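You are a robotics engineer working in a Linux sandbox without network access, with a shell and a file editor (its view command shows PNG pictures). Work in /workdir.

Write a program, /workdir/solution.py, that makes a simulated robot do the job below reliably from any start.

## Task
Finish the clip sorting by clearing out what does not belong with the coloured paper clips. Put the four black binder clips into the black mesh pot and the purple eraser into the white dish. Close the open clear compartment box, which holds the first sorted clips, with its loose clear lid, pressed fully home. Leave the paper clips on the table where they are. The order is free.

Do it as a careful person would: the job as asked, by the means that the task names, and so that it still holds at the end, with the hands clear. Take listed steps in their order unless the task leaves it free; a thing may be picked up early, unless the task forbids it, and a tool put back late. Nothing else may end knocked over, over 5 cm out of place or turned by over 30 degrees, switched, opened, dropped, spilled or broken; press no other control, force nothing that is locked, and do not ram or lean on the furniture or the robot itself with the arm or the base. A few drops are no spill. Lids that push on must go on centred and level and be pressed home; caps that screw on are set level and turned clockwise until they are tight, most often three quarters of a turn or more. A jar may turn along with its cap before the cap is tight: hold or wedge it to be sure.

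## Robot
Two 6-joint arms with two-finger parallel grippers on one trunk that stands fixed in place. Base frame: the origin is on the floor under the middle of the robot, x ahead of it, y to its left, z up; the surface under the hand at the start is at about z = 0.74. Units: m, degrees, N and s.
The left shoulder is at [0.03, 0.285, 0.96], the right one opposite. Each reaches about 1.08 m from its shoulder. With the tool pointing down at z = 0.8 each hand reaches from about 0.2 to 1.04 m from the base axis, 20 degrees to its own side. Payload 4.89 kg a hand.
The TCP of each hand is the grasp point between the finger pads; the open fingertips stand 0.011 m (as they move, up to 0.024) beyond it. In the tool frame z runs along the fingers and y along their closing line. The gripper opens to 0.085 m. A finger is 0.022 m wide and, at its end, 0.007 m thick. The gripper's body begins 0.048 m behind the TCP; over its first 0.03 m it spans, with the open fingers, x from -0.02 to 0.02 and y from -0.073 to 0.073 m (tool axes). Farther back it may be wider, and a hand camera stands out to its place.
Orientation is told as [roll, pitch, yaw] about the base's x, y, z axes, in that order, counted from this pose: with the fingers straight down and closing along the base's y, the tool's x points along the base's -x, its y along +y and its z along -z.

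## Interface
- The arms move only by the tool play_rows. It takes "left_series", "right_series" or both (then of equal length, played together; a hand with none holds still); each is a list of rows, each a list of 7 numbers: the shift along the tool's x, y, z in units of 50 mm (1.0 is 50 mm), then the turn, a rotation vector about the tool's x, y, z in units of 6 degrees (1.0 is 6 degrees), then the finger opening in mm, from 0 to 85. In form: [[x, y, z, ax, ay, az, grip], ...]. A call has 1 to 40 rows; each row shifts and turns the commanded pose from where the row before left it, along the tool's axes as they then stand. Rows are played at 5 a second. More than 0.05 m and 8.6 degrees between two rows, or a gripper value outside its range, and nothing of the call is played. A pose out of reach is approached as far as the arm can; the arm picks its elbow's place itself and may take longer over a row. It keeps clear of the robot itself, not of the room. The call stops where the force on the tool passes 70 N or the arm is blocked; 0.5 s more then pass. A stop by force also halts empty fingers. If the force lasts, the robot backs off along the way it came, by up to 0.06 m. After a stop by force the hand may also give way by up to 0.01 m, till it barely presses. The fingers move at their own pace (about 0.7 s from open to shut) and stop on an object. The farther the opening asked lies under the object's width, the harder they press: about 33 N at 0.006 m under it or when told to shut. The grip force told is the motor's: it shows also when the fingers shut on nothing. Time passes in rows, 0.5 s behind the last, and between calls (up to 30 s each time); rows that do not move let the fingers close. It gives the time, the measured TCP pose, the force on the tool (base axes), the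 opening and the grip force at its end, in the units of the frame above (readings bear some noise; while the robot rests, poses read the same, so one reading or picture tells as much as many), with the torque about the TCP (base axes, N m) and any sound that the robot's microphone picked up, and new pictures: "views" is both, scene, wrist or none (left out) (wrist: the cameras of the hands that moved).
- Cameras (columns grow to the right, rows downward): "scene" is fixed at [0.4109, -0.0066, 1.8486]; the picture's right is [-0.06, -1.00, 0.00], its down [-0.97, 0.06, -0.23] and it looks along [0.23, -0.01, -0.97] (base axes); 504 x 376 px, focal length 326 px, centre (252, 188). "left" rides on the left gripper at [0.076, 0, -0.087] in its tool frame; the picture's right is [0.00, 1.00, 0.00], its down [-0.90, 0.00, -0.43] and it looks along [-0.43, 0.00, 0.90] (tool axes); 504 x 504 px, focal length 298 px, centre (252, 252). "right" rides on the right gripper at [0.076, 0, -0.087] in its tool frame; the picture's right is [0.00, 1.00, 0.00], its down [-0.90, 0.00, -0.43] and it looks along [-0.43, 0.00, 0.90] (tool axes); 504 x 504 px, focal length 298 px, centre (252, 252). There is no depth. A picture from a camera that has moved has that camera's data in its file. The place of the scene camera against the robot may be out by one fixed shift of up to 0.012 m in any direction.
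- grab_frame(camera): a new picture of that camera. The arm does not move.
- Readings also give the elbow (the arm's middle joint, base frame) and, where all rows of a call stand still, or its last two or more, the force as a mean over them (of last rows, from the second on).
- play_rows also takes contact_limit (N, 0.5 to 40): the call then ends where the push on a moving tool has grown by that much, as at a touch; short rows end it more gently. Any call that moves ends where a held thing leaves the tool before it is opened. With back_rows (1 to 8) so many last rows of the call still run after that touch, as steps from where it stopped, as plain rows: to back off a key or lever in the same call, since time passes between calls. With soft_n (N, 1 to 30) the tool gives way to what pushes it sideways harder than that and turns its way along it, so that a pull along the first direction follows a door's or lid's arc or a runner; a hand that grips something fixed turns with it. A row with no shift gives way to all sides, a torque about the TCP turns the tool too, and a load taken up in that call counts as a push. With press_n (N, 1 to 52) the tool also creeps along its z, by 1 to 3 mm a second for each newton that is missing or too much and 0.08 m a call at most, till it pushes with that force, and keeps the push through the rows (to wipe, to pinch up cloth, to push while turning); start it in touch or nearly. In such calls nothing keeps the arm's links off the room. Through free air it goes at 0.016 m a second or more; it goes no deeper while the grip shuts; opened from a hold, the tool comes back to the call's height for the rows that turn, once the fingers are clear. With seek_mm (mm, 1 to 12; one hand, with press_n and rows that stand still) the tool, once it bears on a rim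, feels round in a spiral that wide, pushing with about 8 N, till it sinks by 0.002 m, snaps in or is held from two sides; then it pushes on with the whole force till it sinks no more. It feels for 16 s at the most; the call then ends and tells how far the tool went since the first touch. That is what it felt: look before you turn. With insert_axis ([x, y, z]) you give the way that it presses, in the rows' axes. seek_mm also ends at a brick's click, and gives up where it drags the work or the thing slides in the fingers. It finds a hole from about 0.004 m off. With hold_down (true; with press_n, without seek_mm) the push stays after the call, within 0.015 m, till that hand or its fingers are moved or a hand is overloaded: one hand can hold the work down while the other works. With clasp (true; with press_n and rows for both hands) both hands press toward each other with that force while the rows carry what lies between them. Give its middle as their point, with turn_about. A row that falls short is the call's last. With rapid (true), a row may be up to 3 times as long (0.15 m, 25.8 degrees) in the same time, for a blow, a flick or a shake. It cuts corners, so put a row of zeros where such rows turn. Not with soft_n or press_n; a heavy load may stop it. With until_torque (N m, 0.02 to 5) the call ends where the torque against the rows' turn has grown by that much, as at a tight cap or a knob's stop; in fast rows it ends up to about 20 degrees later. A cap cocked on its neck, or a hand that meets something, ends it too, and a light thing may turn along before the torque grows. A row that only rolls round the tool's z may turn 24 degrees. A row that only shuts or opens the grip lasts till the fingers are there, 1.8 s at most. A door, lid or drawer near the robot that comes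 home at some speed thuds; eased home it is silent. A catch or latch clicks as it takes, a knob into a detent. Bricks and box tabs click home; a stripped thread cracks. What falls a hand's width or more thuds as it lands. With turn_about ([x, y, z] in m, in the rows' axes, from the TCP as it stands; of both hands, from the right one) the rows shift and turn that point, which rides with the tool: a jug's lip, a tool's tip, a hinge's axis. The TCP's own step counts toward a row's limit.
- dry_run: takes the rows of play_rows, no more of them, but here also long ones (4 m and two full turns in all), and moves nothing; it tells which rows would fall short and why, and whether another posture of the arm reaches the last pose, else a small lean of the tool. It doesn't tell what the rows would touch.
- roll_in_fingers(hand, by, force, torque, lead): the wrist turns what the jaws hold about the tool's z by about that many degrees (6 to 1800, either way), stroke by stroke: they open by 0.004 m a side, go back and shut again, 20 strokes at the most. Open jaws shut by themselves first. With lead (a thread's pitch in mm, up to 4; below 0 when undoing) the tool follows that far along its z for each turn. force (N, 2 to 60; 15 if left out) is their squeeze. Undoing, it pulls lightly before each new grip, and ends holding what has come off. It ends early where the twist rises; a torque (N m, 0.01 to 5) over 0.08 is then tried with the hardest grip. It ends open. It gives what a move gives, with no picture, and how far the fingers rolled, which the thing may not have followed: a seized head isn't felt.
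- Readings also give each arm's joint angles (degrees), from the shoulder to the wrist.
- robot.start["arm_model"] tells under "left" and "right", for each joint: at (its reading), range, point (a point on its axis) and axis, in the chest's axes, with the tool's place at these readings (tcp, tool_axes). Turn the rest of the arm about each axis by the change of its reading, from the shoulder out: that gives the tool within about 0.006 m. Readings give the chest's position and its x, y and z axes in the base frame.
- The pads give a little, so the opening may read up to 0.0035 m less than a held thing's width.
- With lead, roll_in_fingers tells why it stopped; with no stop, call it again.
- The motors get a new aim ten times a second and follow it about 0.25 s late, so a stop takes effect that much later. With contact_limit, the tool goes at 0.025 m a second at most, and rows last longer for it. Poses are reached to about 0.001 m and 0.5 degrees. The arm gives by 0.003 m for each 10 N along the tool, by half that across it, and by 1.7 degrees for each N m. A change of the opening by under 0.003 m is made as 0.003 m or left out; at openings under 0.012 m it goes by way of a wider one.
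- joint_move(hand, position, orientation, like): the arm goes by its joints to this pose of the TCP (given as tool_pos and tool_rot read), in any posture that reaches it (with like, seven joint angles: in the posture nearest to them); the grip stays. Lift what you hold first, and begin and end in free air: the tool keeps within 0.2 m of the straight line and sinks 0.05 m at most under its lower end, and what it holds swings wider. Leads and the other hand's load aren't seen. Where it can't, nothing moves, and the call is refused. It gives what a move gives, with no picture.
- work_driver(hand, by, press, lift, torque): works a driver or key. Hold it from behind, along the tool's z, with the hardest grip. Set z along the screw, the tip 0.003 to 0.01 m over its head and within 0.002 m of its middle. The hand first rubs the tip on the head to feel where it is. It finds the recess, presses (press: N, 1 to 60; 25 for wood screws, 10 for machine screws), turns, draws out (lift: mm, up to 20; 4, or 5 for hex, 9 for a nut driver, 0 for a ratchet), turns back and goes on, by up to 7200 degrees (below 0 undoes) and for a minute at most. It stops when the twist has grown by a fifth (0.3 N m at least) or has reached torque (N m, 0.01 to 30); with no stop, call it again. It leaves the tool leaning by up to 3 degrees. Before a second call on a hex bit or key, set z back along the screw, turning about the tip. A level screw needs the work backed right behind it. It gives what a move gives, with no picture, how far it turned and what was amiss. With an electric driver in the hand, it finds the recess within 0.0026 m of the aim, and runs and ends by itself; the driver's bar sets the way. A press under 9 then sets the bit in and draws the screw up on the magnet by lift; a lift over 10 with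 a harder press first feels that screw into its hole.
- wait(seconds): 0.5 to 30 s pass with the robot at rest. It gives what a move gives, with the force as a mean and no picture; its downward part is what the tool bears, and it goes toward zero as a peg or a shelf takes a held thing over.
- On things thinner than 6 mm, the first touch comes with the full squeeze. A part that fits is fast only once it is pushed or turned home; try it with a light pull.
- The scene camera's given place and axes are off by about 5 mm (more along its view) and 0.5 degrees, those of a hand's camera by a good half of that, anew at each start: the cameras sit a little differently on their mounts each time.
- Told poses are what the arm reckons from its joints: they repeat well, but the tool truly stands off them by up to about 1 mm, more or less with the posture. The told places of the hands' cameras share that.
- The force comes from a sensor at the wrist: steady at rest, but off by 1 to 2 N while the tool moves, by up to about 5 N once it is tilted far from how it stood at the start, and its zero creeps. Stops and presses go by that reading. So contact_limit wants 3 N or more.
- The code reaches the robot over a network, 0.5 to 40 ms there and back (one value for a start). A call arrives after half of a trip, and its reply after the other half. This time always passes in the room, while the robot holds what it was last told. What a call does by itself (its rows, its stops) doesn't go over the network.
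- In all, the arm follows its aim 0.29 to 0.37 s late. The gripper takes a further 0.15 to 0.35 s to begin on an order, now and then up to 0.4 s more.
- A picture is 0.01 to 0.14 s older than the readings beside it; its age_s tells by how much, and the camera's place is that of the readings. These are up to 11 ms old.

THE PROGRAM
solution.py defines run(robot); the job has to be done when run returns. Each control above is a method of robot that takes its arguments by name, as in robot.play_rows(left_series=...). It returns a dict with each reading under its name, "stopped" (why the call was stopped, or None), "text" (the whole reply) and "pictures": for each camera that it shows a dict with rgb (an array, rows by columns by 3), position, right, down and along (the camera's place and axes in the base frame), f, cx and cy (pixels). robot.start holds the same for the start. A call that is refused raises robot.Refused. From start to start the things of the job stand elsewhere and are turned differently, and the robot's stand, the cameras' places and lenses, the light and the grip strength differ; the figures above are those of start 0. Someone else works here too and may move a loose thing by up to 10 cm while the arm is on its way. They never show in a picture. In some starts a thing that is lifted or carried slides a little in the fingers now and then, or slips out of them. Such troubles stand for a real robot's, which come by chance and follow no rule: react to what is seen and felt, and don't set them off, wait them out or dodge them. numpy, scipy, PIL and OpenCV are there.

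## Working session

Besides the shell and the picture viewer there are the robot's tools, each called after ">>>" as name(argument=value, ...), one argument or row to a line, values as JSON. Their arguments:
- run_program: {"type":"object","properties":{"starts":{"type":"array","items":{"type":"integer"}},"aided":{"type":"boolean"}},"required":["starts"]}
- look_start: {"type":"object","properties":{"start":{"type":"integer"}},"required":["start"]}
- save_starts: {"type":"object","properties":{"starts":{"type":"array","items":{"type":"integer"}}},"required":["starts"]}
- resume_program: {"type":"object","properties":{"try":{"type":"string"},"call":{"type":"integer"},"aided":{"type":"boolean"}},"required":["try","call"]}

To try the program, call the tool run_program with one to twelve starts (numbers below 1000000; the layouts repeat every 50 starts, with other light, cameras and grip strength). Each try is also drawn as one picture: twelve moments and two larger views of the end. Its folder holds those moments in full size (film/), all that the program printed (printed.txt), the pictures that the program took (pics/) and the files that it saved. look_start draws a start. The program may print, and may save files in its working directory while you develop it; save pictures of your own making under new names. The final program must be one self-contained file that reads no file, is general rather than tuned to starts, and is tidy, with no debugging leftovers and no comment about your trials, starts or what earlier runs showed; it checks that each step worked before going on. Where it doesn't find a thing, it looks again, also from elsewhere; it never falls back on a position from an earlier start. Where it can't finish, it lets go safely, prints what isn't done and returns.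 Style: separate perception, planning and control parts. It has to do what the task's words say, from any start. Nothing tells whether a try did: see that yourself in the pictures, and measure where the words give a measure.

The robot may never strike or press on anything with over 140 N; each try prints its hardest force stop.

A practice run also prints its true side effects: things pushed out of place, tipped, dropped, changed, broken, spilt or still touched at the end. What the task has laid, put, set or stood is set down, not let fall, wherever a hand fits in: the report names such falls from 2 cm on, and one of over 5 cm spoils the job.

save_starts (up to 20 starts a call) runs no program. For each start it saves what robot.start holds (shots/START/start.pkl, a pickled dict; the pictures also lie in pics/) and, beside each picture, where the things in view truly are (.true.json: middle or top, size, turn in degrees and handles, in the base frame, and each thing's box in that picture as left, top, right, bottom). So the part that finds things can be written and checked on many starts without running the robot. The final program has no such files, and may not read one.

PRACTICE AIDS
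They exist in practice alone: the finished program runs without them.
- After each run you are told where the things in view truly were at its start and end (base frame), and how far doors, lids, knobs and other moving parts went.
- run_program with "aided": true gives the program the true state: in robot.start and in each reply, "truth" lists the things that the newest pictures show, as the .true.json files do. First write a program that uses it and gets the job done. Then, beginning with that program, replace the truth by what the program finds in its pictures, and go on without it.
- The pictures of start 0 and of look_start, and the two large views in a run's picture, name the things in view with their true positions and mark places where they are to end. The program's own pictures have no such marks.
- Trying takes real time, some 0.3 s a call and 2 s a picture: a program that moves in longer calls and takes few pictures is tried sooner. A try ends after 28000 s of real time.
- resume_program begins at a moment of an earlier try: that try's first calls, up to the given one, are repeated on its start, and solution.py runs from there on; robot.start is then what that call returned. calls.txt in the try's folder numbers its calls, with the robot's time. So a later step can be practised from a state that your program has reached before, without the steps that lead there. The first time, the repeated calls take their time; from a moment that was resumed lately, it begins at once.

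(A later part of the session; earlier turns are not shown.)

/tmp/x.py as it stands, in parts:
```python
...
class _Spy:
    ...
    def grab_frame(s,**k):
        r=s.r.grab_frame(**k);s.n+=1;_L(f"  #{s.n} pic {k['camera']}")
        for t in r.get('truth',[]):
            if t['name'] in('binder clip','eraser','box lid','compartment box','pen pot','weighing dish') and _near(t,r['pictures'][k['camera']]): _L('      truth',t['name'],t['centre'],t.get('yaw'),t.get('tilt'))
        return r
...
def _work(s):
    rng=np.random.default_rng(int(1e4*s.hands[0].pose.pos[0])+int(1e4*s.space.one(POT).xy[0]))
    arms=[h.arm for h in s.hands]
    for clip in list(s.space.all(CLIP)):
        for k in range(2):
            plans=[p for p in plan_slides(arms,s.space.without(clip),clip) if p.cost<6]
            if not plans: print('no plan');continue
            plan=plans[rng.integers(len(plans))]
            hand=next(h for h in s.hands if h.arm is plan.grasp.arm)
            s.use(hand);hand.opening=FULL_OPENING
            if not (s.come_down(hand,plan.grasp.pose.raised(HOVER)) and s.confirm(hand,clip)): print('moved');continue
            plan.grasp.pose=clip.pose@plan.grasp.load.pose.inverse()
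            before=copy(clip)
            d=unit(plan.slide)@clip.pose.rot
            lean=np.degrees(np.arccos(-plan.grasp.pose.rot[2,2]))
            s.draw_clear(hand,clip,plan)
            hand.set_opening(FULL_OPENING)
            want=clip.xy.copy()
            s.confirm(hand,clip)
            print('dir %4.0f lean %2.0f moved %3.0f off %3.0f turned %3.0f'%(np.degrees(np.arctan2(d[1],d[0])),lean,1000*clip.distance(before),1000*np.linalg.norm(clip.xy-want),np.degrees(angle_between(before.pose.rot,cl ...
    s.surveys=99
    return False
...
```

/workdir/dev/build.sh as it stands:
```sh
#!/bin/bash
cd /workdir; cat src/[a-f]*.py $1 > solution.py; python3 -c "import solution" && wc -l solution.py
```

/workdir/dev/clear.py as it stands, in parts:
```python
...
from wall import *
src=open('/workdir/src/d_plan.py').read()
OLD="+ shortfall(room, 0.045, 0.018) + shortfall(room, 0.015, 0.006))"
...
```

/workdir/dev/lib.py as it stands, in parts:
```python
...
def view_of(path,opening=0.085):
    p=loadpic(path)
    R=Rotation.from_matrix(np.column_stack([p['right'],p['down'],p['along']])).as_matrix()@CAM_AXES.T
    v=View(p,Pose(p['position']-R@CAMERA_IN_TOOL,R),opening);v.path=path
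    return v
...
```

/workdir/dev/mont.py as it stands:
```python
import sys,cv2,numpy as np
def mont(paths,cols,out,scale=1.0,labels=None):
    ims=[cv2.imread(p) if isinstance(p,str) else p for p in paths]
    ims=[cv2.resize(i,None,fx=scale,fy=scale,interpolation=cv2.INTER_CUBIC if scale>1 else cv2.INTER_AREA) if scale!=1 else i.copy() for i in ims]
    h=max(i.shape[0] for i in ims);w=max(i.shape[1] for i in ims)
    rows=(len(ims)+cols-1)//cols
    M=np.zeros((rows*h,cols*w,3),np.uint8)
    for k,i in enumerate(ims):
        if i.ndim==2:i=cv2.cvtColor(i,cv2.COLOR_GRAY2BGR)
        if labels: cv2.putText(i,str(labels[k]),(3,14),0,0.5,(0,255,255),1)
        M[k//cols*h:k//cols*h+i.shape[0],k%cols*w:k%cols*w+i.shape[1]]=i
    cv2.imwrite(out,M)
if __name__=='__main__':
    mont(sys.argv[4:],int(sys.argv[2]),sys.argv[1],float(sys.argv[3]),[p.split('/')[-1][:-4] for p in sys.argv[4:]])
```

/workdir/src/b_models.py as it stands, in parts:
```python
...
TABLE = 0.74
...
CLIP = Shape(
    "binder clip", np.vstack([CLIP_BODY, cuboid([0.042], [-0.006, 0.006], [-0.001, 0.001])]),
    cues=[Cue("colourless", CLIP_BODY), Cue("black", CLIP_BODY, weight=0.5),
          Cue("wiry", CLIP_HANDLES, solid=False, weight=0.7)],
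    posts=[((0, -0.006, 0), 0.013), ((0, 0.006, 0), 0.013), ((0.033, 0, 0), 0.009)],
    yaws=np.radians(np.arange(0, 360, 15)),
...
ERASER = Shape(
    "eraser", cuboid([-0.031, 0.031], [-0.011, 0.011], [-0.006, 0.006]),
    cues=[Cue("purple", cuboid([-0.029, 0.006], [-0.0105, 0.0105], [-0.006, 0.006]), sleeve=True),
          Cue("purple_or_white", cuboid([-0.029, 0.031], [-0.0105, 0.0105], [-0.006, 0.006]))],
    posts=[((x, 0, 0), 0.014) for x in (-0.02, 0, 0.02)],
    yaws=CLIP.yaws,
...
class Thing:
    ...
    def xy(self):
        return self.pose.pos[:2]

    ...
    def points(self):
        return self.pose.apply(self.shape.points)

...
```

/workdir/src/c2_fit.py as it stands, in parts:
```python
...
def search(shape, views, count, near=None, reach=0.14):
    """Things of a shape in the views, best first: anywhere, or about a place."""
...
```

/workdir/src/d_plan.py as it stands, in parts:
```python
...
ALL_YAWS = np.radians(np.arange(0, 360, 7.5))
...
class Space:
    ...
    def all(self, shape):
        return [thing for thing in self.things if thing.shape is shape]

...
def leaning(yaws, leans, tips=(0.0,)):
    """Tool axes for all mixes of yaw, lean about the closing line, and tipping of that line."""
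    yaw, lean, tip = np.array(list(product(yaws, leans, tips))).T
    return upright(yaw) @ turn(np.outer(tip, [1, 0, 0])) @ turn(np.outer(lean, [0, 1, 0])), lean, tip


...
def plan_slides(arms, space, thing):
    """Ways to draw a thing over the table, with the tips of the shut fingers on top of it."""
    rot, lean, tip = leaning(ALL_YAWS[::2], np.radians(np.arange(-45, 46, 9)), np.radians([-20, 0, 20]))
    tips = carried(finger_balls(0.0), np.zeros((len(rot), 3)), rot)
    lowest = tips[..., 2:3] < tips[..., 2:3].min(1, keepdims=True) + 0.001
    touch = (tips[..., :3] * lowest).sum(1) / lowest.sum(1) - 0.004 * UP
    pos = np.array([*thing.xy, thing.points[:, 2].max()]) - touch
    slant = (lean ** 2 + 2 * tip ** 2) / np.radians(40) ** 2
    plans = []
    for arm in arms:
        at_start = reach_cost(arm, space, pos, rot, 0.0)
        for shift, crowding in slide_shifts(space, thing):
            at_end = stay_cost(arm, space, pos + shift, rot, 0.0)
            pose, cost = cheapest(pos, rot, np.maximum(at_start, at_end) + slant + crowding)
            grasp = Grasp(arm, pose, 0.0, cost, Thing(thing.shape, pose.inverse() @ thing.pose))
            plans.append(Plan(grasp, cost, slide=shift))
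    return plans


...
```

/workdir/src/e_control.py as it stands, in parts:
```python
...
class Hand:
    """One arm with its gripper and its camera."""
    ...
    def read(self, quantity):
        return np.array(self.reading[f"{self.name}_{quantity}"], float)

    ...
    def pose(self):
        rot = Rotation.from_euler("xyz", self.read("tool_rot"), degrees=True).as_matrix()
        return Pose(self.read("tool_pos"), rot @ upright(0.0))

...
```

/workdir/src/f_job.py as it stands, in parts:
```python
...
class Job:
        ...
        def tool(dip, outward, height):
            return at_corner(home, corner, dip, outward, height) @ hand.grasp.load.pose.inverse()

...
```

>>> run_program(
  starts=[342,3,7,11],
)

```text
start 342: the program ran to its end; ended at 305 s after 126 calls; force stops 0; side effects: none; picture: runs/052_start342/film.png
truly, at the start (base frame, m): compartment box middle [0.54, 0.153, 0.75], turned -90.0 degrees; binder clip middle [0.951, -0.066, 0.748], turned -52.0 degrees; pen pot middle [0.541, -0.214, 0.789], turned 105.0 degrees; binder clip middle [0.822, 0.053, 0.748], turned -17.0 degrees; binder clip middle [0.895, 0.301, 0.748], turned 51.0 degrees; binder clip middle [0.637, 0.094, 0.748], turned 60.0 degrees; eraser middle [0.883, 0.207, 0.746], turned 83.0 degrees; weighing dish middle [1.067, -0.162, 0.752], turned 166.0 degrees; paper clip middle [0.527, 0.18, 0.743], turned -90.0 degrees; paper clip middle [0.553, 0.18, 0.743], turned -90.0 degrees; paper clip middle [0.527, 0.119, 0.743], turned -90.0 degrees; paper clip middle [0.553, 0.119, 0.743], turned -90.0 degrees; box lid middle [0.59, -0.01, 0.743], turned -90.0 degrees
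truly, at the end (base frame, m): compartment box middle [0.54, 0.153, 0.75], turned -90.0 degrees; binder clip middle [0.898, -0.08, 0.748], turned -52.0 degrees; pen pot middle [0.541, -0.214, 0.789], turned 105.0 degrees; binder clip middle [0.749, 0.064, 0.748], turned -4.0 degrees; binder clip middle [1.014, 0.285, 0.748], turned 52.0 degrees; binder clip middle [0.647, 0.099, 0.748], turned 24.0 degrees; eraser middle [0.883, 0.207, 0.746], turned 83.0 degrees; weighing dish middle [1.067, -0.162, 0.752], turned 166.0 degrees
truly, parts that move: power key slides from 0 (shut) to 2 (open) mm: -0 at the start, -0 to -0 on the way, -0 at the end; tare key slides from 0 (shut) to 2 (open) mm: -0 at the start, -0 to -0 on the way, -0 at the end
dir   92 lean  0 moved  27 off  42 turned   7
dir   92 lean  0 moved  44 off  26 turned   5
dir  105 lean 27 moved  67 off   2 turned   0
dir -134 lean  9 moved  55 off  17 turned   1
dir  150 lean  0 moved  32 off  38 turned 176
dir   90 lean  0 moved  29 off  51 turned 154
dir -119 lean 36 moved  70 off   1 turned   1
dir  180 lean 45 moved  69 off   1 turned   1
Not done: the box is not closed; binder clips not known to be in the pot: 4; the eraser is not in the dish.

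start 3: the program ran to its end; ended at 474 s after 189 calls; force stops 0; side effects: none; picture: runs/052_start3/film.png
truly, at the start (base frame, m): compartment box middle [0.49, 0.103, 0.75], turned -90.0 degrees; binder clip middle [0.888, -0.13, 0.748], turned 175.0 degrees; pen pot middle [0.599, -0.269, 0.789], turned 65.0 degrees; binder clip middle [0.811, 0.005, 0.748], turned 0.0 degrees; binder clip middle [0.868, 0.246, 0.748], turned -46.0 degrees; binder clip middle [0.68, 0.058, 0.748], turned 16.0 degrees; eraser middle [0.987, 0.199, 0.746], turned 142.0 degrees; weighing dish middle [0.796, -0.115, 0.752], turned -123.0 degrees; power key middle [0.718, -0.245, 0.757], slid to -0.0 (shut 0.0, open 0.002); tare key middle [0.718, -0.325, 0.757], slid to -0.0 (shut 0.0, open 0.002); box lid middle [0.54, -0.06, 0.743], turned -90.0 degrees; counting scale middle [0.76, -0.285, 0.751], turned -90.0 degrees; paper clip middle [0.503, 0.13, 0.743], turned -90.0 degrees; paper clip middle [0.477, 0.131, 0.743], turned -90.0 degrees; paper clip middle [0.503, 0.069, 0.743], turned -90.0 degrees; paper clip middle [0.477, 0.069, 0.743], turned -90.0 degrees
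truly, at the end (base frame, m): compartment box middle [0.49, 0.103, 0.75], turned -90.0 degrees; binder clip middle [0.86, -0.09, 0.748], turned -175.0 degrees; pen pot middle [0.599, -0.269, 0.789], turned 65.0 degrees; binder clip middle [0.812, 0.008, 0.748], turned 9.0 degrees; binder clip middle [0.805, 0.218, 0.748], turned -46.0 degrees; binder clip middle [0.66, 0.053, 0.748], turned 30.0 degrees; eraser middle [0.987, 0.199, 0.746], turned 142.0 degrees; weighing dish middle [0.796, -0.115, 0.752], turned -123.0 degrees
truly, parts that move: power key slides from 0 (shut) to 2 (open) mm: -0 at the start, -0 to -0 on the way, -0 at the end; tare key slides from 0 (shut) to 2 (open) mm: -0 at the start, -0 to -0 on the way, -0 at the end; blue-edged board turns from 4 (shut) to -50 (open) degrees: 0 at the start, 0 to 0 on the way, 0 at the end
dir -150 lean  9 moved  25 off  45 turned 178
dir  -90 lean  0 moved   2 off  71 turned  12
Looking again, since the fingertips did not come down on the binder clip.
dir  156 lean  0 moved  26 off  44 turned 169
dir  -90 lean  0 moved  29 off  44 turned 169
dir  -90 lean  0 moved   2 off  69 turned   4
solution.py:1815: RuntimeWarning: invalid value encountered in arccos
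  lean=np.degrees(np.arccos(-plan.grasp.pose.rot[2,2]))
dir  -90 lean nan moved  27 off  43 turned 176
dir  144 lean  0 moved  69 off   0 turned   0
dir -154 lean 27 moved  70 off   0 turned   0
dir -141 lean 27 moved  69 off   1 turned   0
dir   97 lean 18 moved  68 off   2 turned   1
Not done: the box is not closed; binder clips not known to be in the pot: 4; the eraser is not in the dish.

start 7: the program ran to its end; ended at 319 s after 128 calls; force stops 0; side effects: none; picture: runs/052_start7/film.png
truly, at the start (base frame, m): compartment box middle [0.44, 0.103, 0.75], turned -90.0 degrees; binder clip middle [0.826, -0.116, 0.748], turned 76.0 degrees; pen pot middle [0.532, -0.344, 0.789], turned -12.0 degrees; binder clip middle [0.75, -0.01, 0.748], turned -60.0 degrees; binder clip middle [0.778, 0.22, 0.748], turned 6.0 degrees; binder clip middle [0.668, 0.019, 0.748], turned 86.0 degrees; eraser middle [0.928, 0.18, 0.746], turned 155.0 degrees; weighing dish middle [0.954, -0.203, 0.752], turned -134.0 degrees; paper clip middle [0.453, 0.131, 0.743], turned -90.0 degrees; paper clip middle [0.427, 0.131, 0.743], turned -90.0 degrees; power key middle [0.668, -0.245, 0.757], slid to -0.0 (shut 0.0, open 0.002); paper clip middle [0.453, 0.069, 0.743], turned -90.0 degrees; tare key middle [0.668, -0.325, 0.757], slid to -0.0 (shut 0.0, open 0.002); paper clip middle [0.427, 0.069, 0.743], turned -90.0 degrees; box lid middle [0.49, -0.06, 0.743], turned -90.0 degrees; counting scale middle [0.71, -0.285, 0.751], turned -90.0 degrees
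truly, at the end (base frame, m): compartment box middle [0.44, 0.103, 0.75], turned -90.0 degrees; binder clip middle [0.866, -0.12, 0.765], turned 74.0 degrees; pen pot middle [0.532, -0.344, 0.789], turned -12.0 degrees; binder clip middle [0.747, -0.036, 0.748], turned -57.0 degrees; binder clip middle [0.779, 0.201, 0.748], turned 8.0 degrees; binder clip middle [0.686, 0.148, 0.748], turned 87.0 degrees; eraser middle [0.928, 0.18, 0.746], turned 155.0 degrees; weighing dish middle [0.954, -0.203, 0.752], turned -134.0 degrees
truly, parts that move: power key slides from 0 (shut) to 2 (open) mm: -0 at the start, -0 to -0 on the way, -0 at the end; tare key slides from 0 (shut) to 2 (open) mm: -0 at the start, -0 to -0 on the way, -0 at the end; blue-edged board turns from 4 (shut) to -50 (open) degrees: 0 at the start, 0 to 0 on the way, 0 at the end
dir -157 lean  0 moved  11 off  62 turned   0
dir -142 lean  0 moved  16 off  55 turned   2
dir  -94 lean  0 moved  66 off   4 turned   0
dir  -94 lean  0 moved  65 off   5 turned   0
dir   92 lean 27 moved  66 off   4 turned   0
dir -103 lean 18 moved  68 off   2 turned   3
dir -143 lean  9 moved  24 off  46 turned  98
dir   90 lean  0 moved   5 off  65 turned 174
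Not done: the box is not closed; binder clips not known to be in the pot: 4; the eraser is not in the dish.

start 11: the program ran to its end; ended at 410 s after 168 calls; force stops 0; side effects: none; picture: runs/052_start11/film.png
truly, at the start (base frame, m): compartment box middle [0.49, 0.103, 0.75], turned -90.0 degrees; binder clip middle [0.89, -0.09, 0.748], turned -90.0 degrees; pen pot middle [0.575, -0.258, 0.789], turned -128.0 degrees; binder clip middle [0.767, -0.063, 0.748], turned -35.0 degrees; binder clip middle [0.86, 0.197, 0.748], turned -78.0 degrees; binder clip middle [0.571, 0.033, 0.748], turned -19.0 degrees; eraser middle [0.791, 0.156, 0.746], turned -104.0 degrees; weighing dish middle [1.043, -0.238, 0.752], turned -142.0 degrees; paper clip middle [0.503, 0.13, 0.743], turned -90.0 degrees; paper clip middle [0.477, 0.131, 0.743], turned -90.0 degrees; paper clip middle [0.503, 0.069, 0.743], turned -90.0 degrees; paper clip middle [0.477, 0.069, 0.743], turned -90.0 degrees; box lid middle [0.54, -0.06, 0.743], turned -90.0 degrees; power key middle [0.718, -0.245, 0.757], slid to -0.0 (shut 0.0, open 0.002); tare key middle [0.718, -0.325, 0.757], slid to -0.0 (shut 0.0, open 0.002); counting scale middle [0.76, -0.285, 0.751], turned -90.0 degrees
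truly, at the end (base frame, m): compartment box middle [0.49, 0.103, 0.75], turned -90.0 degrees; binder clip middle [0.878, -0.174, 0.748], turned -92.0 degrees; pen pot middle [0.575, -0.258, 0.789], turned -128.0 degrees; binder clip middle [0.767, -0.083, 0.748], turned -38.0 degrees; binder clip middle [0.84, 0.194, 0.748], turned -77.0 degrees; binder clip middle [0.66, -0.128, 0.765], turned -7.0 degrees; eraser middle [0.791, 0.156, 0.746], turned -104.0 degrees; weighing dish middle [1.043, -0.238, 0.752], turned -142.0 degrees
truly, parts that move: power key slides from 0 (shut) to 2 (open) mm: -0 at the start, -0 to -0 on the way, -0 at the end; tare key slides from 0 (shut) to 2 (open) mm: -0 at the start, -0 to -0 on the way, -0 at the end; blue-edged board turns from 4 (shut) to -50 (open) degrees: 0 at the start, 0 to 0 on the way, 0 at the end
Looking again, since the fingertips did not come down on the binder clip.
dir -141 lean  0 moved  69 off   0 turned   1
dir -179 lean  0 moved  48 off  21 turned 177
dir -127 lean  0 moved  22 off  51 turned   3
solution.py:1815: RuntimeWarning: invalid value encountered in arccos
  lean=np.degrees(np.arccos(-plan.grasp.pose.rot[2,2]))
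dir  -95 lean nan moved  61 off   7 turned   1
dir -103 lean 18 moved  65 off   5 turned   0
dir   92 lean 18 moved  65 off   5 turned   1
dir  125 lean  0 moved  24 off  54 turned   3
dir -127 lean nan moved  38 off  34 turned   0
Not done: the box is not closed; binder clips not known to be in the pot: 4; the eraser is not in the dish.
```

```bash
cd /workdir; python3 - <<'E'
def sub(f,a,b):
    s=open(f).read(); assert s.count(a)==1,(f,a,s.count(a)); open(f,'w').write(s.replace(a,b))
sub('src/d_plan.py','''    """Ways to draw a thing over the table, with the tips of the shut fingers on top of it."""
    rot, lean, tip = leaning(ALL_YAWS[::2], np.radians(np.arange(-45, 46, 9)), np.radians([-20, 0, 20]))
''','''    """Ways to draw a low thing over the table. The shut fingers lean, so that one edge bears on its middle."""
    if thing.points[:, 2].max() > TABLE + 0.025:
        return []
    leans = np.outer([-1, 1], np.radians([18, 27, 36, 45])).ravel()
    rot, lean, tip = leaning(ALL_YAWS[::2], leans, np.radians([-20, 0, 20]))
''')
sub('dev/x_clipslide.py','for clip in list(s.space.all(CLIP)):','for clip in list(s.space.all(CLIP)+s.space.all(ERASER)):')
sub('dev/x_clipslide.py',"print('dir %4.0f lean %2.0f moved %3.0f off %3.0f turned %3.0f'%(","print(clip.shape.name[:3],'axis',(plan.grasp.pose.rot[:,2]@clip.pose.rot).round(2),'dir %4.0f lean %2.0f moved %3.0f off %3.0f turned %3.0f'%(")
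E
cat dev/trace.py dev/x_clipslide.py > /tmp/x.py; dev/build.sh /tmp/x.py
```

```text
1826 solution.py
```

>>> run_program(
  starts=[342,3,7,11,5,26],
)

```text
start 342: the program ran to its end; ended at 341 s after 145 calls; force stops 0; side effects: none; picture: runs/053_start342/film.png
truly, at the start (base frame, m): compartment box middle [0.54, 0.153, 0.75], turned -90.0 degrees; binder clip middle [0.951, -0.066, 0.748], turned -52.0 degrees; pen pot middle [0.541, -0.214, 0.789], turned 105.0 degrees; binder clip middle [0.822, 0.053, 0.748], turned -17.0 degrees; binder clip middle [0.895, 0.301, 0.748], turned 51.0 degrees; binder clip middle [0.637, 0.094, 0.748], turned 60.0 degrees; eraser middle [0.883, 0.207, 0.746], turned 83.0 degrees; weighing dish middle [1.067, -0.162, 0.752], turned 166.0 degrees; paper clip middle [0.527, 0.18, 0.743], turned -90.0 degrees; paper clip middle [0.553, 0.18, 0.743], turned -90.0 degrees; paper clip middle [0.527, 0.119, 0.743], turned -90.0 degrees; paper clip middle [0.553, 0.119, 0.743], turned -90.0 degrees; box lid middle [0.59, -0.01, 0.743], turned -90.0 degrees
truly, at the end (base frame, m): compartment box middle [0.54, 0.153, 0.75], turned -90.0 degrees; binder clip middle [0.912, -0.086, 0.748], turned -51.0 degrees; pen pot middle [0.541, -0.214, 0.789], turned 105.0 degrees; binder clip middle [0.807, -0.058, 0.748], turned -16.0 degrees; binder clip middle [0.983, 0.229, 0.748], turned 51.0 degrees; binder clip middle [0.733, 0.173, 0.748], turned 60.0 degrees; eraser middle [0.837, 0.233, 0.746], turned 83.0 degrees; weighing dish middle [1.067, -0.162, 0.752], turned 166.0 degrees
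truly, parts that move: power key slides from 0 (shut) to 2 (open) mm: -0 at the start, -0 to -0 on the way, -0 at the end; tare key slides from 0 (shut) to 2 (open) mm: -0 at the start, -0 to -0 on the way, -0 at the end
bin axis [ 0.22 -0.3  -0.93] dir -170 lean 18 moved  69 off   1 turned   1
bin axis [ 0.22 -0.29 -0.93] dir -171 lean 18 moved  44 off  11 turned   0
bin axis [ 0.38 -0.19 -0.91] dir   98 lean 18 moved  69 off   1 turned   0
bin axis [ 0.05 -0.45 -0.89] dir -120 lean 27 moved  69 off   1 turned   2
bin axis [-0.14 -0.15 -0.98] dir  -90 lean 18 moved  62 off   8 turned   1
bin axis [-0.13 -0.15 -0.98] dir -128 lean 18 moved  69 off   2 turned   1
bin axis [ 0.3  -0.42 -0.86] dir  151 lean 27 moved  60 off  10 turned   0
bin axis [-0.03 -0.43 -0.9 ] dir -156 lean 27 moved  69 off   1 turned   1
era axis [ 0.12 -0.29 -0.95] dir  135 lean 18 moved  70 off   1 turned   0
era axis [ 0.36 -0.47 -0.81] dir    1 lean 36 moved  69 off   1 turned   0
Not done: the box is not closed; binder clips not known to be in the pot: 4; the eraser is not in the dish.

start 3: the program ran to its end; ended at 359 s after 146 calls; force stops 0; side effects: none; picture: runs/053_start3/film.png
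truly, at the start (base frame, m): compartment box middle [0.49, 0.103, 0.75], turned -90.0 degrees; binder clip middle [0.888, -0.13, 0.748], turned 175.0 degrees; pen pot middle [0.599, -0.269, 0.789], turned 65.0 degrees; binder clip middle [0.811, 0.005, 0.748], turned 0.0 degrees; binder clip middle [0.868, 0.246, 0.748], turned -46.0 degrees; binder clip middle [0.68, 0.058, 0.748], turned 16.0 degrees; eraser middle [0.987, 0.199, 0.746], turned 142.0 degrees; weighing dish middle [0.796, -0.115, 0.752], turned -123.0 degrees; power key middle [0.718, -0.245, 0.757], slid to -0.0 (shut 0.0, open 0.002); tare key middle [0.718, -0.325, 0.757], slid to -0.0 (shut 0.0, open 0.002); box lid middle [0.54, -0.06, 0.743], turned -90.0 degrees; counting scale middle [0.76, -0.285, 0.751], turned -90.0 degrees; paper clip middle [0.503, 0.13, 0.743], turned -90.0 degrees; paper clip middle [0.477, 0.131, 0.743], turned -90.0 degrees; paper clip middle [0.503, 0.069, 0.743], turned -90.0 degrees; paper clip middle [0.477, 0.069, 0.743], turned -90.0 degrees
truly, at the end (base frame, m): compartment box middle [0.49, 0.103, 0.75], turned -90.0 degrees; binder clip middle [0.886, -0.094, 0.748], turned 174.0 degrees; pen pot middle [0.599, -0.269, 0.789], turned 65.0 degrees; binder clip middle [0.808, -0.022, 0.748], turned 3.0 degrees; binder clip middle [0.805, 0.219, 0.748], turned -47.0 degrees; binder clip middle [0.682, 0.047, 0.748], turned 18.0 degrees; eraser middle [0.876, 0.284, 0.746], turned 142.0 degrees; weighing dish middle [0.796, -0.115, 0.752], turned -123.0 degrees
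truly, parts that move: power key slides from 0 (shut) to 2 (open) mm: -0 at the start, -0 to -0 on the way, -0 at the end; tare key slides from 0 (shut) to 2 (open) mm: -0 at the start, -0 to -0 on the way, -0 at the end; blue-edged board turns from 4 (shut) to -50 (open) degrees: 0 at the start, 0 to 0 on the way, 0 at the end
bin axis [ 0.14 -0.31 -0.94] dir  105 lean 18 moved  68 off   1 turned   0
bin axis [ 0.12 -0.31 -0.94] dir  -96 lean 18 moved  65 off   4 turned   3
bin axis [ 0.35  0.54 -0.77] dir  118 lean 36 moved  70 off   0 turned   1
bin axis [ 0.34  0.54 -0.77] dir  -91 lean 36 moved  67 off   2 turned   0
bin axis [ 0.04 -0.29 -0.96] dir  -91 lean 18 moved  65 off   5 turned   2
bin axis [ 0.04 -0.29 -0.95] dir   94 lean 18 moved  66 off   4 turned   1
bin axis [ 0.55  0.14 -0.82] dir   98 lean 27 moved  68 off   1 turned   1
bin axis [ 0.69 -0.11 -0.72] dir -142 lean 36 moved  69 off   1 turned   2
era axis [-0.05 -0.59 -0.81] dir    1 lean 36 moved  70 off   1 turned   1
era axis [-0.06 -0.7  -0.71] dir    0 lean 45 moved  70 off   0 turned   0
Not done: the box is not closed; binder clips not known to be in the pot: 4; the eraser is not in the dish.

start 7: the program ran to its end; ended at 338 s after 144 calls; force stops 0; side effects: none; picture: runs/053_start7/film.png
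truly, at the start (base frame, m): compartment box middle [0.44, 0.103, 0.75], turned -90.0 degrees; binder clip middle [0.826, -0.116, 0.748], turned 76.0 degrees; pen pot middle [0.532, -0.344, 0.789], turned -12.0 degrees; binder clip middle [0.75, -0.01, 0.748], turned -60.0 degrees; binder clip middle [0.778, 0.22, 0.748], turned 6.0 degrees; binder clip middle [0.668, 0.019, 0.748], turned 86.0 degrees; eraser middle [0.928, 0.18, 0.746], turned 155.0 degrees; weighing dish middle [0.954, -0.203, 0.752], turned -134.0 degrees; paper clip middle [0.453, 0.131, 0.743], turned -90.0 degrees; paper clip middle [0.427, 0.131, 0.743], turned -90.0 degrees; power key middle [0.668, -0.245, 0.757], slid to -0.0 (shut 0.0, open 0.002); paper clip middle [0.453, 0.069, 0.743], turned -90.0 degrees; tare key middle [0.668, -0.325, 0.757], slid to -0.0 (shut 0.0, open 0.002); paper clip middle [0.427, 0.069, 0.743], turned -90.0 degrees; box lid middle [0.49, -0.06, 0.743], turned -90.0 degrees; counting scale middle [0.71, -0.285, 0.751], turned -90.0 degrees
truly, at the end (base frame, m): compartment box middle [0.44, 0.103, 0.75], turned -90.0 degrees; binder clip middle [0.904, -0.119, 0.748], turned 74.0 degrees; pen pot middle [0.532, -0.344, 0.789], turned -12.0 degrees; binder clip middle [0.722, -0.145, 0.748], turned -59.0 degrees; binder clip middle [0.755, 0.158, 0.748], turned 5.0 degrees; binder clip middle [0.73, 0.078, 0.765], turned 88.0 degrees; eraser middle [0.922, 0.152, 0.746], turned 155.0 degrees; weighing dish middle [0.954, -0.203, 0.752], turned -134.0 degrees
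truly, parts that move: power key slides from 0 (shut) to 2 (open) mm: -0 at the start, -0 to -0 on the way, -0 at the end; tare key slides from 0 (shut) to 2 (open) mm: -0 at the start, -0 to -0 on the way, -0 at the end; blue-edged board turns from 4 (shut) to -50 (open) degrees: 0 at the start, 0 to 0 on the way, 0 at the end
bin axis [-0.17 -0.02 -0.98] dir  -94 lean 18 moved  64 off   5 turned   0
bin axis [-0.95  0.01  0.31] dir  176 lean 18 moved  34 off  36 turned  98
bin axis [ 0.4  -0.16 -0.9 ] dir -134 lean 18 moved  68 off   1 turned   1
bin axis [ 0.4  -0.16 -0.9 ] dir -128 lean 18 moved  70 off   1 turned   0
bin axis [ 0.57 -0.04 -0.82] dir -148 lean 27 moved  68 off   2 turned   1
bin axis [ 0.33 -0.23 -0.91] dir   92 lean 18 moved  66 off   4 turned   0
bin axis [-0.27  0.22 -0.94] dir  134 lean 27 moved  68 off   3 turned   2
bin axis [-0.16 -0.09 -0.98] dir -111 lean 18 moved  68 off   3 turned   0
era axis [-0.24 -0.66 -0.71] dir   25 lean 45 moved  70 off   1 turned   0
era axis [-0.2  -0.55 -0.81] dir -178 lean 36 moved  69 off   0 turned   0
Not done: the box is not closed; binder clips not known to be in the pot: 4; the eraser is not in the dish.

start 11: the program ran to its end; ended at 495 s after 207 calls; force stops 0; side effects: none; picture: runs/053_start11/film.png
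truly, at the start (base frame, m): compartment box middle [0.49, 0.103, 0.75], turned -90.0 degrees; binder clip middle [0.89, -0.09, 0.748], turned -90.0 degrees; pen pot middle [0.575, -0.258, 0.789], turned -128.0 degrees; binder clip middle [0.767, -0.063, 0.748], turned -35.0 degrees; binder clip middle [0.86, 0.197, 0.748], turned -78.0 degrees; binder clip middle [0.571, 0.033, 0.748], turned -19.0 degrees; eraser middle [0.791, 0.156, 0.746], turned -104.0 degrees; weighing dish middle [1.043, -0.238, 0.752], turned -142.0 degrees; paper clip middle [0.503, 0.13, 0.743], turned -90.0 degrees; paper clip middle [0.477, 0.131, 0.743], turned -90.0 degrees; paper clip middle [0.503, 0.069, 0.743], turned -90.0 degrees; paper clip middle [0.477, 0.069, 0.743], turned -90.0 degrees; box lid middle [0.54, -0.06, 0.743], turned -90.0 degrees; power key middle [0.718, -0.245, 0.757], slid to -0.0 (shut 0.0, open 0.002); tare key middle [0.718, -0.325, 0.757], slid to -0.0 (shut 0.0, open 0.002); counting scale middle [0.76, -0.285, 0.751], turned -90.0 degrees
truly, at the end (base frame, m): compartment box middle [0.49, 0.103, 0.75], turned -90.0 degrees; binder clip middle [0.872, -0.089, 0.748], turned -87.0 degrees; pen pot middle [0.575, -0.258, 0.789], turned -128.0 degrees; binder clip middle [0.843, -0.176, 0.748], turned -24.0 degrees; binder clip middle [0.766, 0.288, 0.748], turned -79.0 degrees; binder clip middle [0.767, 0.004, 0.748], turned 19.0 degrees; eraser middle [0.919, 0.209, 0.746], turned -104.0 degrees; weighing dish middle [1.043, -0.238, 0.752], turned -142.0 degrees
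truly, parts that move: power key slides from 0 (shut) to 2 (open) mm: -0 at the start, -0 to -0 on the way, -0 at the end; tare key slides from 0 (shut) to 2 (open) mm: -0 at the start, -0 to -0 on the way, -0 at the end; blue-edged board turns from 4 (shut) to -50 (open) degrees: 0 at the start, 0 to 0 on the way, 0 at the end
bin axis [ 0.32 -0.25 -0.92] dir   96 lean 18 moved  66 off   3 turned   1
bin axis [ 0.31 -0.26 -0.92] dir  -97 lean 18 moved  67 off   2 turned   3
Looking again, since the fingertips did not come down on the binder clip.
bin axis [ 0.06 -0.3  -0.95] dir -131 lean 18 moved  69 off   1 turned   2
bin axis [ 0.04 -0.29 -0.96] dir -111 lean 18 moved  69 off   2 turned   5
bin axis [ 0.32 -0.41 -0.85] dir  -97 lean 27 moved  66 off   4 turned   4
bin axis [ 0.44 -0.02 -0.9 ] dir   94 lean 18 moved  66 off   4 turned   0
bin axis [ 0.28 -0.27 -0.92] dir -116 lean 18 moved  68 off   2 turned   5
bin axis [-0.13 -0.37 -0.92] dir  -99 lean 27 moved  67 off   2 turned   5
bin axis [ 0.57  0.01 -0.82] dir  108 lean 27 moved  68 off   2 turned   1
bin axis [ 0.56 -0.1  -0.82] dir  138 lean 27 moved  68 off   2 turned   0
era axis [-0.31  0.33 -0.89] dir  127 lean 27 moved  69 off   0 turned   0
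era axis [-0.61  0.36 -0.71] dir  126 lean 45 moved  70 off   0 turned   0
Not done: the box is not closed; binder clips not known to be in the pot: 4; the eraser is not in the dish.

start 5: the program ran to its end; ended at 461 s after 187 calls; force stops 0; side effects: none; picture: runs/053_start5/film.png
truly, at the start (base frame, m): compartment box middle [0.49, 0.053, 0.75], turned -90.0 degrees; binder clip middle [0.907, -0.124, 0.748], turned -42.0 degrees; pen pot middle [0.494, -0.271, 0.789], turned 116.0 degrees; binder clip middle [0.806, -0.081, 0.748], turned 123.0 degrees; binder clip middle [0.85, 0.18, 0.748], turned -149.0 degrees; binder clip middle [0.613, -0.03, 0.748], turned 21.0 degrees; eraser middle [0.724, -0.094, 0.746], turned -2.0 degrees; weighing dish middle [1.042, -0.246, 0.752], turned 127.0 degrees; paper clip middle [0.503, 0.08, 0.743], turned -90.0 degrees; paper clip middle [0.477, 0.081, 0.743], turned -90.0 degrees; paper clip middle [0.503, 0.019, 0.743], turned -90.0 degrees; paper clip middle [0.477, 0.019, 0.743], turned -90.0 degrees; box lid middle [0.54, -0.11, 0.743], turned -90.0 degrees; tare key middle [0.718, -0.375, 0.757], slid to -0.0 (shut 0.0, open 0.002); power key middle [0.718, -0.295, 0.757], slid to -0.0 (shut 0.0, open 0.002); counting scale middle [0.76, -0.335, 0.751], turned -90.0 degrees
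truly, at the end (base frame, m): compartment box middle [0.49, 0.053, 0.75], turned -90.0 degrees; binder clip middle [0.785, -0.157, 0.748], turned -43.0 degrees; pen pot middle [0.494, -0.271, 0.789], turned 116.0 degrees; binder clip middle [0.765, 0.042, 0.748], turned 122.0 degrees; binder clip middle [0.641, 0.103, 0.748], turned -129.0 degrees; binder clip middle [0.627, -0.061, 0.748], turned 24.0 degrees; eraser middle [0.81, -0.063, 0.746], turned -2.0 degrees; weighing dish middle [1.042, -0.246, 0.752], turned 127.0 degrees
truly, parts that move: tare key slides from 0 (shut) to 2 (open) mm: -0 at the start, -0 to -0 on the way, -0 at the end; power key slides from 0 (shut) to 2 (open) mm: -0 at the start, -0 to -0 on the way, -0 at the end; blue-edged board turns from 4 (shut) to -50 (open) degrees: 0 at the start, 0 to 0 on the way, 0 at the end
Looking again, since the fingertips did not come down on the binder clip.
bin axis [ 0.37  0.2  -0.91] dir -117 lean 18 moved  70 off   0 turned   0
bin axis [ 0.37  0.19 -0.91] dir -117 lean 18 moved  68 off   1 turned   1
bin axis [ 0.22 -0.44 -0.87] dir  169 lean 27 moved  69 off   1 turned   1
bin axis [ 0.34 -0.22 -0.91] dir  125 lean 18 moved  67 off   2 turned   1
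bin axis [ 0.   -0.28 -0.96] dir  -96 lean 18 moved  66 off   2 turned   4
bin axis [ 0.01 -0.28 -0.96] dir  110 lean 18 moved  68 off   2 turned   0
bin axis [-0.13  0.16 -0.98] dir -115 lean 18 moved  66 off   4 turned   0
bin axis [-0.12  0.17 -0.98] dir  -93 lean 18 moved  66 off   4 turned   0
era axis [ 0.31  0.02 -0.95] dir   69 lean 18 moved  70 off   0 turned   0
era axis [ 0.31  0.01 -0.95] dir  -28 lean 18 moved  68 off   1 turned   1
Not done: the box is not closed; binder clips not known to be in the pot: 4; the eraser is not in the dish.

start 26: the program ran to its end; ended at 355 s after 148 calls; force stops 0; side effects: none; picture: runs/053_start26/film.png
truly, at the start (base frame, m): compartment box middle [0.49, 0.053, 0.75], turned -90.0 degrees; binder clip middle [0.833, -0.118, 0.748], turned 23.0 degrees; pen pot middle [0.604, -0.379, 0.789], turned -176.0 degrees; binder clip middle [0.765, -0.048, 0.748], turned 58.0 degrees; binder clip middle [0.809, 0.17, 0.748], turned -92.0 degrees; binder clip middle [0.61, -0.033, 0.748], turned -130.0 degrees; eraser middle [1.012, 0.095, 0.746], turned -55.0 degrees; weighing dish middle [0.949, -0.289, 0.752], turned 39.0 degrees; paper clip middle [0.503, 0.081, 0.743], turned -90.0 degrees; paper clip middle [0.477, 0.081, 0.743], turned -90.0 degrees; paper clip middle [0.503, 0.019, 0.743], turned -90.0 degrees; paper clip middle [0.477, 0.019, 0.743], turned -90.0 degrees; box lid middle [0.54, -0.11, 0.743], turned -90.0 degrees
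truly, at the end (base frame, m): compartment box middle [0.49, 0.053, 0.75], turned -90.0 degrees; binder clip middle [0.876, -0.182, 0.748], turned 24.0 degrees; pen pot middle [0.604, -0.379, 0.789], turned -176.0 degrees; binder clip middle [0.775, -0.052, 0.748], turned 59.0 degrees; binder clip middle [0.74, 0.245, 0.748], turned -95.0 degrees; binder clip middle [0.572, -0.012, 0.748], turned -129.0 degrees; eraser middle [0.994, 0.186, 0.746], turned -55.0 degrees; weighing dish middle [0.949, -0.289, 0.752], turned 39.0 degrees
truly, parts that move: blue-edged board turns from 4 (shut) to -50 (open) degrees: 0 at the start, 0 to 0 on the way, 0 at the end; power key slides from 0 (shut) to 2 (open) mm: -0 at the start, -0 to -0 on the way, -0 at the end; tare key slides from 0 (shut) to 2 (open) mm: -0 at the start, -0 to -0 on the way, -0 at the end
bin axis [ 0.37  0.2  -0.91] dir  121 lean 18 moved  68 off   2 turned   0
bin axis [ 0.37  0.2  -0.91] dir  -96 lean 18 moved  64 off   6 turned   0
bin axis [ 0.49  0.26 -0.83] dir   93 lean 27 moved  66 off   4 turned   2
bin axis [ 0.49  0.26 -0.83] dir  176 lean 27 moved  70 off   1 turned   0
bin axis [-0.13 -0.16 -0.98] dir  -95 lean 18 moved  68 off   3 turned   1
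bin axis [-0.13 -0.16 -0.98] dir   91 lean 18 moved  66 off   5 turned   1
bin axis [-0.24 -0.26 -0.93] dir -112 lean 27 moved  68 off   2 turned   2
bin axis [ 0.01 -0.28 -0.96] dir  133 lean 18 moved  68 off   2 turned   1
era axis [ 0.27  0.65 -0.71] dir -155 lean 45 moved  70 off   1 turned   0
era axis [-0.13  0.7  -0.71] dir  108 lean 45 moved  70 off   1 turned   0
Not done: the box is not closed; binder clips not known to be in the pot: 4; the eraser is not in the dish.
```

```bash
cd /workdir; for r in 053_start11 053_start5; do echo $r; grep -n -B12 SETBACK runs/$r/log.txt | cut -c1-230; grep -A9 STOCK runs/$r/log.txt | grep clip; done
```

```text
053_start11
82-  #56 t139.0 l rows21 {'contact_limit': 15} [0.7497, -0.0915, 0.7815] [0.0, -18.0, 0.1] w0.0 F[-2.1, 2.1, 5.5] M[-0.2, -0.04, -0.06]  
83-  #57 t140.8 l rows6  [0.7499, -0.0915, 0.8268] [0.0, -18.1, 0.1] w0.0 F[0.0, 0.9, -0.6] M[-0.11, -0.04, -0.06]  
84-  #58 t142.8 l rows2  [0.7499, -0.0915, 0.8268] [0.0, -18.1, 0.1] w0.0851 F[0.0, 0.8, -0.8] M[-0.1, -0.05, -0.05]  
85-  #59 pic left
86-find_again binder clip 0.95 [0.7481, -0.0901, 0.7469] [55.8, 8.0, 0.0] moved [-0.6  2.4  0. ] 0.1s
87-plan_path [[0.57, 0.02, 0.83]] 0.2s
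88-  #60 t146.0 l rows8  [0.5652, 0.0189, 0.8269] [0.0, -18.2, 0.1] w0.0851 F[0.1, 1.0, 0.2] M[-0.11, 0.0, -0.05]  
89-  #61 pic left
90-find_again binder clip 0.91 [0.566, 0.018, 0.7469] [71.3, 8.0, 0.0] moved [ 0.9 -0.3  0. ] 0.1s
91-  #62 t148.1 l rows2  [0.5654, 0.0188, 0.8269] [0.0, -18.1, 0.1] w0.0 F[0.2, 0.7, 0.2] M[-0.06, 0.01, -0.03]  
92-  #63 t149.5 l rows4  [0.5671, 0.0188, 0.7963] [0.1, -18.0, 0.6] w0.0 F[-0.6, 0.7, 0.2] M[-0.07, -0.1, -0.02]  
93-  #64 t153.7 l rows18 {'contact_limit': 3} [0.567, 0.0188, 0.7739] [0.1, -18.0, 0.6] w0.0 F[-0.2, 1.1, 0.3] M[-0.13, -0.03, -0.04]  
94:SETBACK the fingertips did not come down on the binder clip
    binder clip 0.96 [0.7573, -0.0758, 0.7469] [54.3, 8.0, 0.0] 
    binder clip 0.96 [0.5651, 0.0183, 0.7469] [70.8, 8.0, -0.0] 
    binder clip 0.95 [0.8741, -0.09, 0.7469] [-0.5, 8.0, 0.0] 
    binder clip 0.95 [0.8441, 0.1939, 0.7469] [12.0, 8.0, 0.0] 
    binder clip 0.94 [0.6436, 0.0306, 0.7469] [102.5, 8.0, 0.0] 
    binder clip 0.93 [0.8742, -0.0906, 0.7469] [-0.3, 8.0, 0.0] 
    binder clip 0.92 [0.7477, -0.0898, 0.7469] [56.2, 8.0, -0.0] 
    binder clip 0.92 [0.8442, 0.1937, 0.7469] [12.2, 8.0, 0.0] 
053_start5
57-    binder clip 0.92 [0.8189, -0.0724, 0.7469] [-147.3, 8.0, 0.0] 
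58-    alike [] in dish False out 4
59-plan_path [[0.34, -0.42, 1.2]] 0.2s
60-  #39 t97.6 r rows11  [0.3405, -0.4198, 1.2001] [0.2, -0.3, 0.1] w0.0851 F[0.2, 0.2, -0.5] M[-0.01, 0.02, 0.01]  
61-plan_path [[0.84, 0.18, 0.82]] 0.2s
62-  #40 t105.6 l rows36  [0.8399, 0.1851, 0.8229] [-0.3, 44.8, -105.3] w0.0851 F[-2.6, 1.2, 0.1] M[-0.13, -0.3, -0.29]  
63-  #41 pic left
64-search binder clip [([0.84, 0.19], 0.76), ([0.98, 0.32], 0.62)] 1.1s
65-find_again binder clip 0.76 [0.842, 0.1935, 0.7469] [-59.5, 8.0, 0.0] moved [-0.5 -0.3  0. ] 1.2s
66-  #42 t109.1 l rows2  [0.8399, 0.1852, 0.823] [-0.3, 44.8, -105.3] w0.0 F[-2.6, 1.0, 0.3] M[-0.13, -0.3, -0.29]  
67-  #43 t110.5 l rows4  [0.839, 0.1856, 0.7934] [-0.3, 44.8, -105.8] w0.0 F[-2.5, 0.7, 0.9] M[-0.16, -0.27, -0.26]  
68-  #44 t114.8 l rows18 {'contact_limit': 3} [0.8393, 0.1855, 0.7718] [-0.3, 44.8, -105.8] w0.0 F[-2.3, 0.9, 1.0] M[-0.19, -0.26, -0.25]  
69:SETBACK the fingertips did not come down on the binder clip
    binder clip 0.94 [0.8425, 0.1939, 0.7469] [-59.0, 8.0, 0.0] 
    binder clip 0.94 [0.6179, -0.0441, 0.7469] [110.3, 8.0, 0.0] 
    binder clip 0.92 [0.8966, -0.1349, 0.7469] [48.1, 8.0, -0.0] 
    binder clip 0.92 [0.8189, -0.0724, 0.7469] [-147.3, 8.0, 0.0] 
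    binder clip 0.94 [0.7578, 0.1647, 0.7469] [-40.4, 8.0, -0.0] 
    binder clip 0.93 [0.8967, -0.1353, 0.7469] [47.9, 8.0, 0.0] 
    binder clip 0.93 [0.6183, -0.044, 0.7469] [110.6, 8.0, -0.0] 
    binder clip 0.90 [0.819, -0.0725, 0.7469] [-147.8, 8.0, 0.0] 
```

```bash
cd /workdir; cat > dev/missed.py <<'E'
import sys
from lib import *
run=sys.argv[1];lo,hi=int(sys.argv[2]),int(sys.argv[3])
for f in sorted(glob.glob(f'/workdir/runs/{run}/pics/*.png')):
    n=int(f.split('/')[-1][:3])
    if lo<=n<=hi and 'scene' not in f:
        v=view_of(f)
        print(f.split('/')[-1],v.tool.pos.round(3),[(t.xy.round(3).tolist(),round(float(t.score),2)) for t in search(CLIP,[v],5) if t.score>0.75])
E
cd dev; python3 missed.py 049_start48 70 100; echo; python3 missed.py 049_start305 136 165
```

```text
074_left.png [0.573 0.076 0.811] [([0.576, 0.073], 0.83), ([0.721, 0.026], 0.78)]
083_left.png [0.4   0.359 1.221] [([0.758, 0.332], 0.95), ([0.522, 0.071], 0.92)]
085_left.png [0.56  0.32  1.219] [([0.522, 0.069], 0.96), ([0.723, 0.023], 0.95), ([0.824, -0.043], 0.94), ([0.759, 0.33], 0.88)]
087_left.png [0.651 0.07  1.079] [([0.823, -0.042], 0.97), ([0.758, 0.329], 0.93), ([0.723, 0.023], 0.9), ([0.521, 0.069], 0.89)]
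089_left.png [0.819 0.051 1.078] [([0.759, 0.328], 0.92), ([0.824, -0.044], 0.91), ([0.723, 0.022], 0.82)]
091_left.png [0.871 0.051 1.078] [([0.825, -0.044], 0.92)]
094_left.png [0.749 0.049 1.099] [([0.528, 0.072], 0.97), ([0.829, -0.04], 0.88), ([0.764, 0.332], 0.88)]
096_left.png [0.571 0.081 0.978] [([0.818, -0.037], 0.97), ([0.719, 0.029], 0.95), ([0.518, 0.074], 0.91)]
099_left.png [0.46  0.1   1.078] [([0.722, 0.024], 0.92), ([0.823, -0.041], 0.91)]

136_right.png [ 0.492 -0.274  0.883] []
140_left.png [0.843 0.184 0.816] [([0.843, 0.188], 0.9)]
148_left.png [0.399 0.36  1.219] [([0.854, 0.192], 0.86)]
150_left.png [0.559 0.319 1.22 ] [([0.852, 0.192], 0.9)]
153_left.png [0.649 0.069 1.08 ] [([0.853, 0.195], 0.88)]
155_left.png [0.819 0.05  1.08 ] [([0.85, 0.197], 0.95)]
157_left.png [0.869 0.049 1.081] [([0.849, 0.198], 0.94)]
159_left.png [0.75  0.049 1.1  ] [([0.851, 0.201], 0.94)]
161_left.png [0.57 0.08 0.98] []
164_left.png [0.46  0.1   1.079] [([0.855, 0.195], 0.91)]
```

```bash
cd /workdir; sed -n 112,124p runs/049_start305/calls.txt; cat > dev/x_probe.py <<'E'


def run(robot):
    h=Hand(robot,'left')
    r2=robot.grab_frame(camera='left')
    print(h.read('tool_pos'),h.read('tool_rot'),'F',h.read('contact_force'),'w',h.width,h.reading.get('stopped'))
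    print([t for t in r2.get('truth',[]) if t['name']=='binder clip' and t['centre'][1]>0.1])
E
dev/build.sh dev/x_probe.py
```

```text
112 257.0 s play_rows
113 257.0 s grab_frame
114 266.2 s play_rows
115 273.8 s play_rows
116 273.8 s grab_frame
117 275.2 s play_rows
118 278.5 s play_rows
119 280.1 s play_rows
120 281.6 s play_rows
121 285.5 s play_rows
122 291.9 s play_rows
123 291.9 s grab_frame
124 293.8 s play_rows
1756 solution.py
```

>>> resume_program(
  try="049_start305",
  call=118,
  aided=true,
)

```text
start 305: the program ran to its end; ended at 278 s after 1 calls; force stops 0; side effects: none; picture: runs/054_start305/film.png
truly, at the start (base frame, m): compartment box middle [0.49, 0.053, 0.75], turned -90.0 degrees; binder clip middle [0.907, -0.124, 0.748], turned -42.0 degrees; pen pot middle [0.494, -0.271, 0.789], turned 116.0 degrees; binder clip middle [0.806, -0.081, 0.748], turned 123.0 degrees; binder clip middle [0.85, 0.18, 0.748], turned -149.0 degrees; binder clip middle [0.613, -0.03, 0.748], turned 21.0 degrees; eraser middle [0.724, -0.094, 0.746], turned -2.0 degrees; weighing dish middle [1.042, -0.246, 0.752], turned 127.0 degrees; tare key middle [0.718, -0.375, 0.757], slid to -0.0 (shut 0.0, open 0.002); power key middle [0.718, -0.295, 0.757], slid to -0.0 (shut 0.0, open 0.002); counting scale middle [0.76, -0.335, 0.751], turned -90.0 degrees; pick-up magnet middle [0.75, -0.56, 0.77], turned -90.0 degrees; paper clip middle [0.503, 0.08, 0.743], turned -90.0 degrees; paper clip middle [0.477, 0.081, 0.743], turned -90.0 degrees; box lid middle [0.54, -0.11, 0.743], turned -90.0 degrees; paper clip middle [0.503, 0.019, 0.743], turned -90.0 degrees
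truly, at the end (base frame, m): compartment box middle [0.495, 0.048, 0.75], turned -90.0 degrees; binder clip middle [0.496, -0.263, 0.77], turned -45.0 degrees; pen pot middle [0.495, -0.272, 0.789], turned 116.0 degrees; binder clip middle [0.49, -0.26, 0.757], turned 96.0 degrees; binder clip middle [0.85, 0.18, 0.748], turned -149.0 degrees; binder clip middle [0.496, -0.266, 0.752], turned -3.0 degrees; eraser middle [0.724, -0.094, 0.746], turned -2.0 degrees; weighing dish middle [1.042, -0.246, 0.752], turned 127.0 degrees; outer white lead middle [0.868, 0.355, 0.743]; inner white lead middle [0.858, 0.377, 0.743]; artificial grass plant middle [1.16, 0.087, 0.82], turned -90.0 degrees; blue-edged board middle [1.137, 0.275, 0.948], turned to 0.0 degrees (shut 4.0, open -50.0); box lid middle [0.495, 0.045, 0.76], turned -90.0 degrees
truly, parts that move: tare key slides from 0 (shut) to 2 (open) mm: -0 at the start, -0 to -0 on the way, -0 at the end; power key slides from 0 (shut) to 2 (open) mm: -0 at the start, -0 to -0 on the way, -0 at the end; blue-edged board turns from 4 (shut) to -50 (open) degrees: 0 at the start, 0 to 0 on the way, 0 at the end
[0.8437 0.1839 0.7718] [ 11.6  29.7 -53.7] F [-0.1 -0.2  0.7] w 0.048 None
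[{'name': 'binder clip', 'centre': [0.85, 0.18, 0.748], 'size': [0.032, 0.053, 0.017], 'yaw': -149.0, 'tilt': 0, 'foot_top_z': [0.74, 0.757]}]
```

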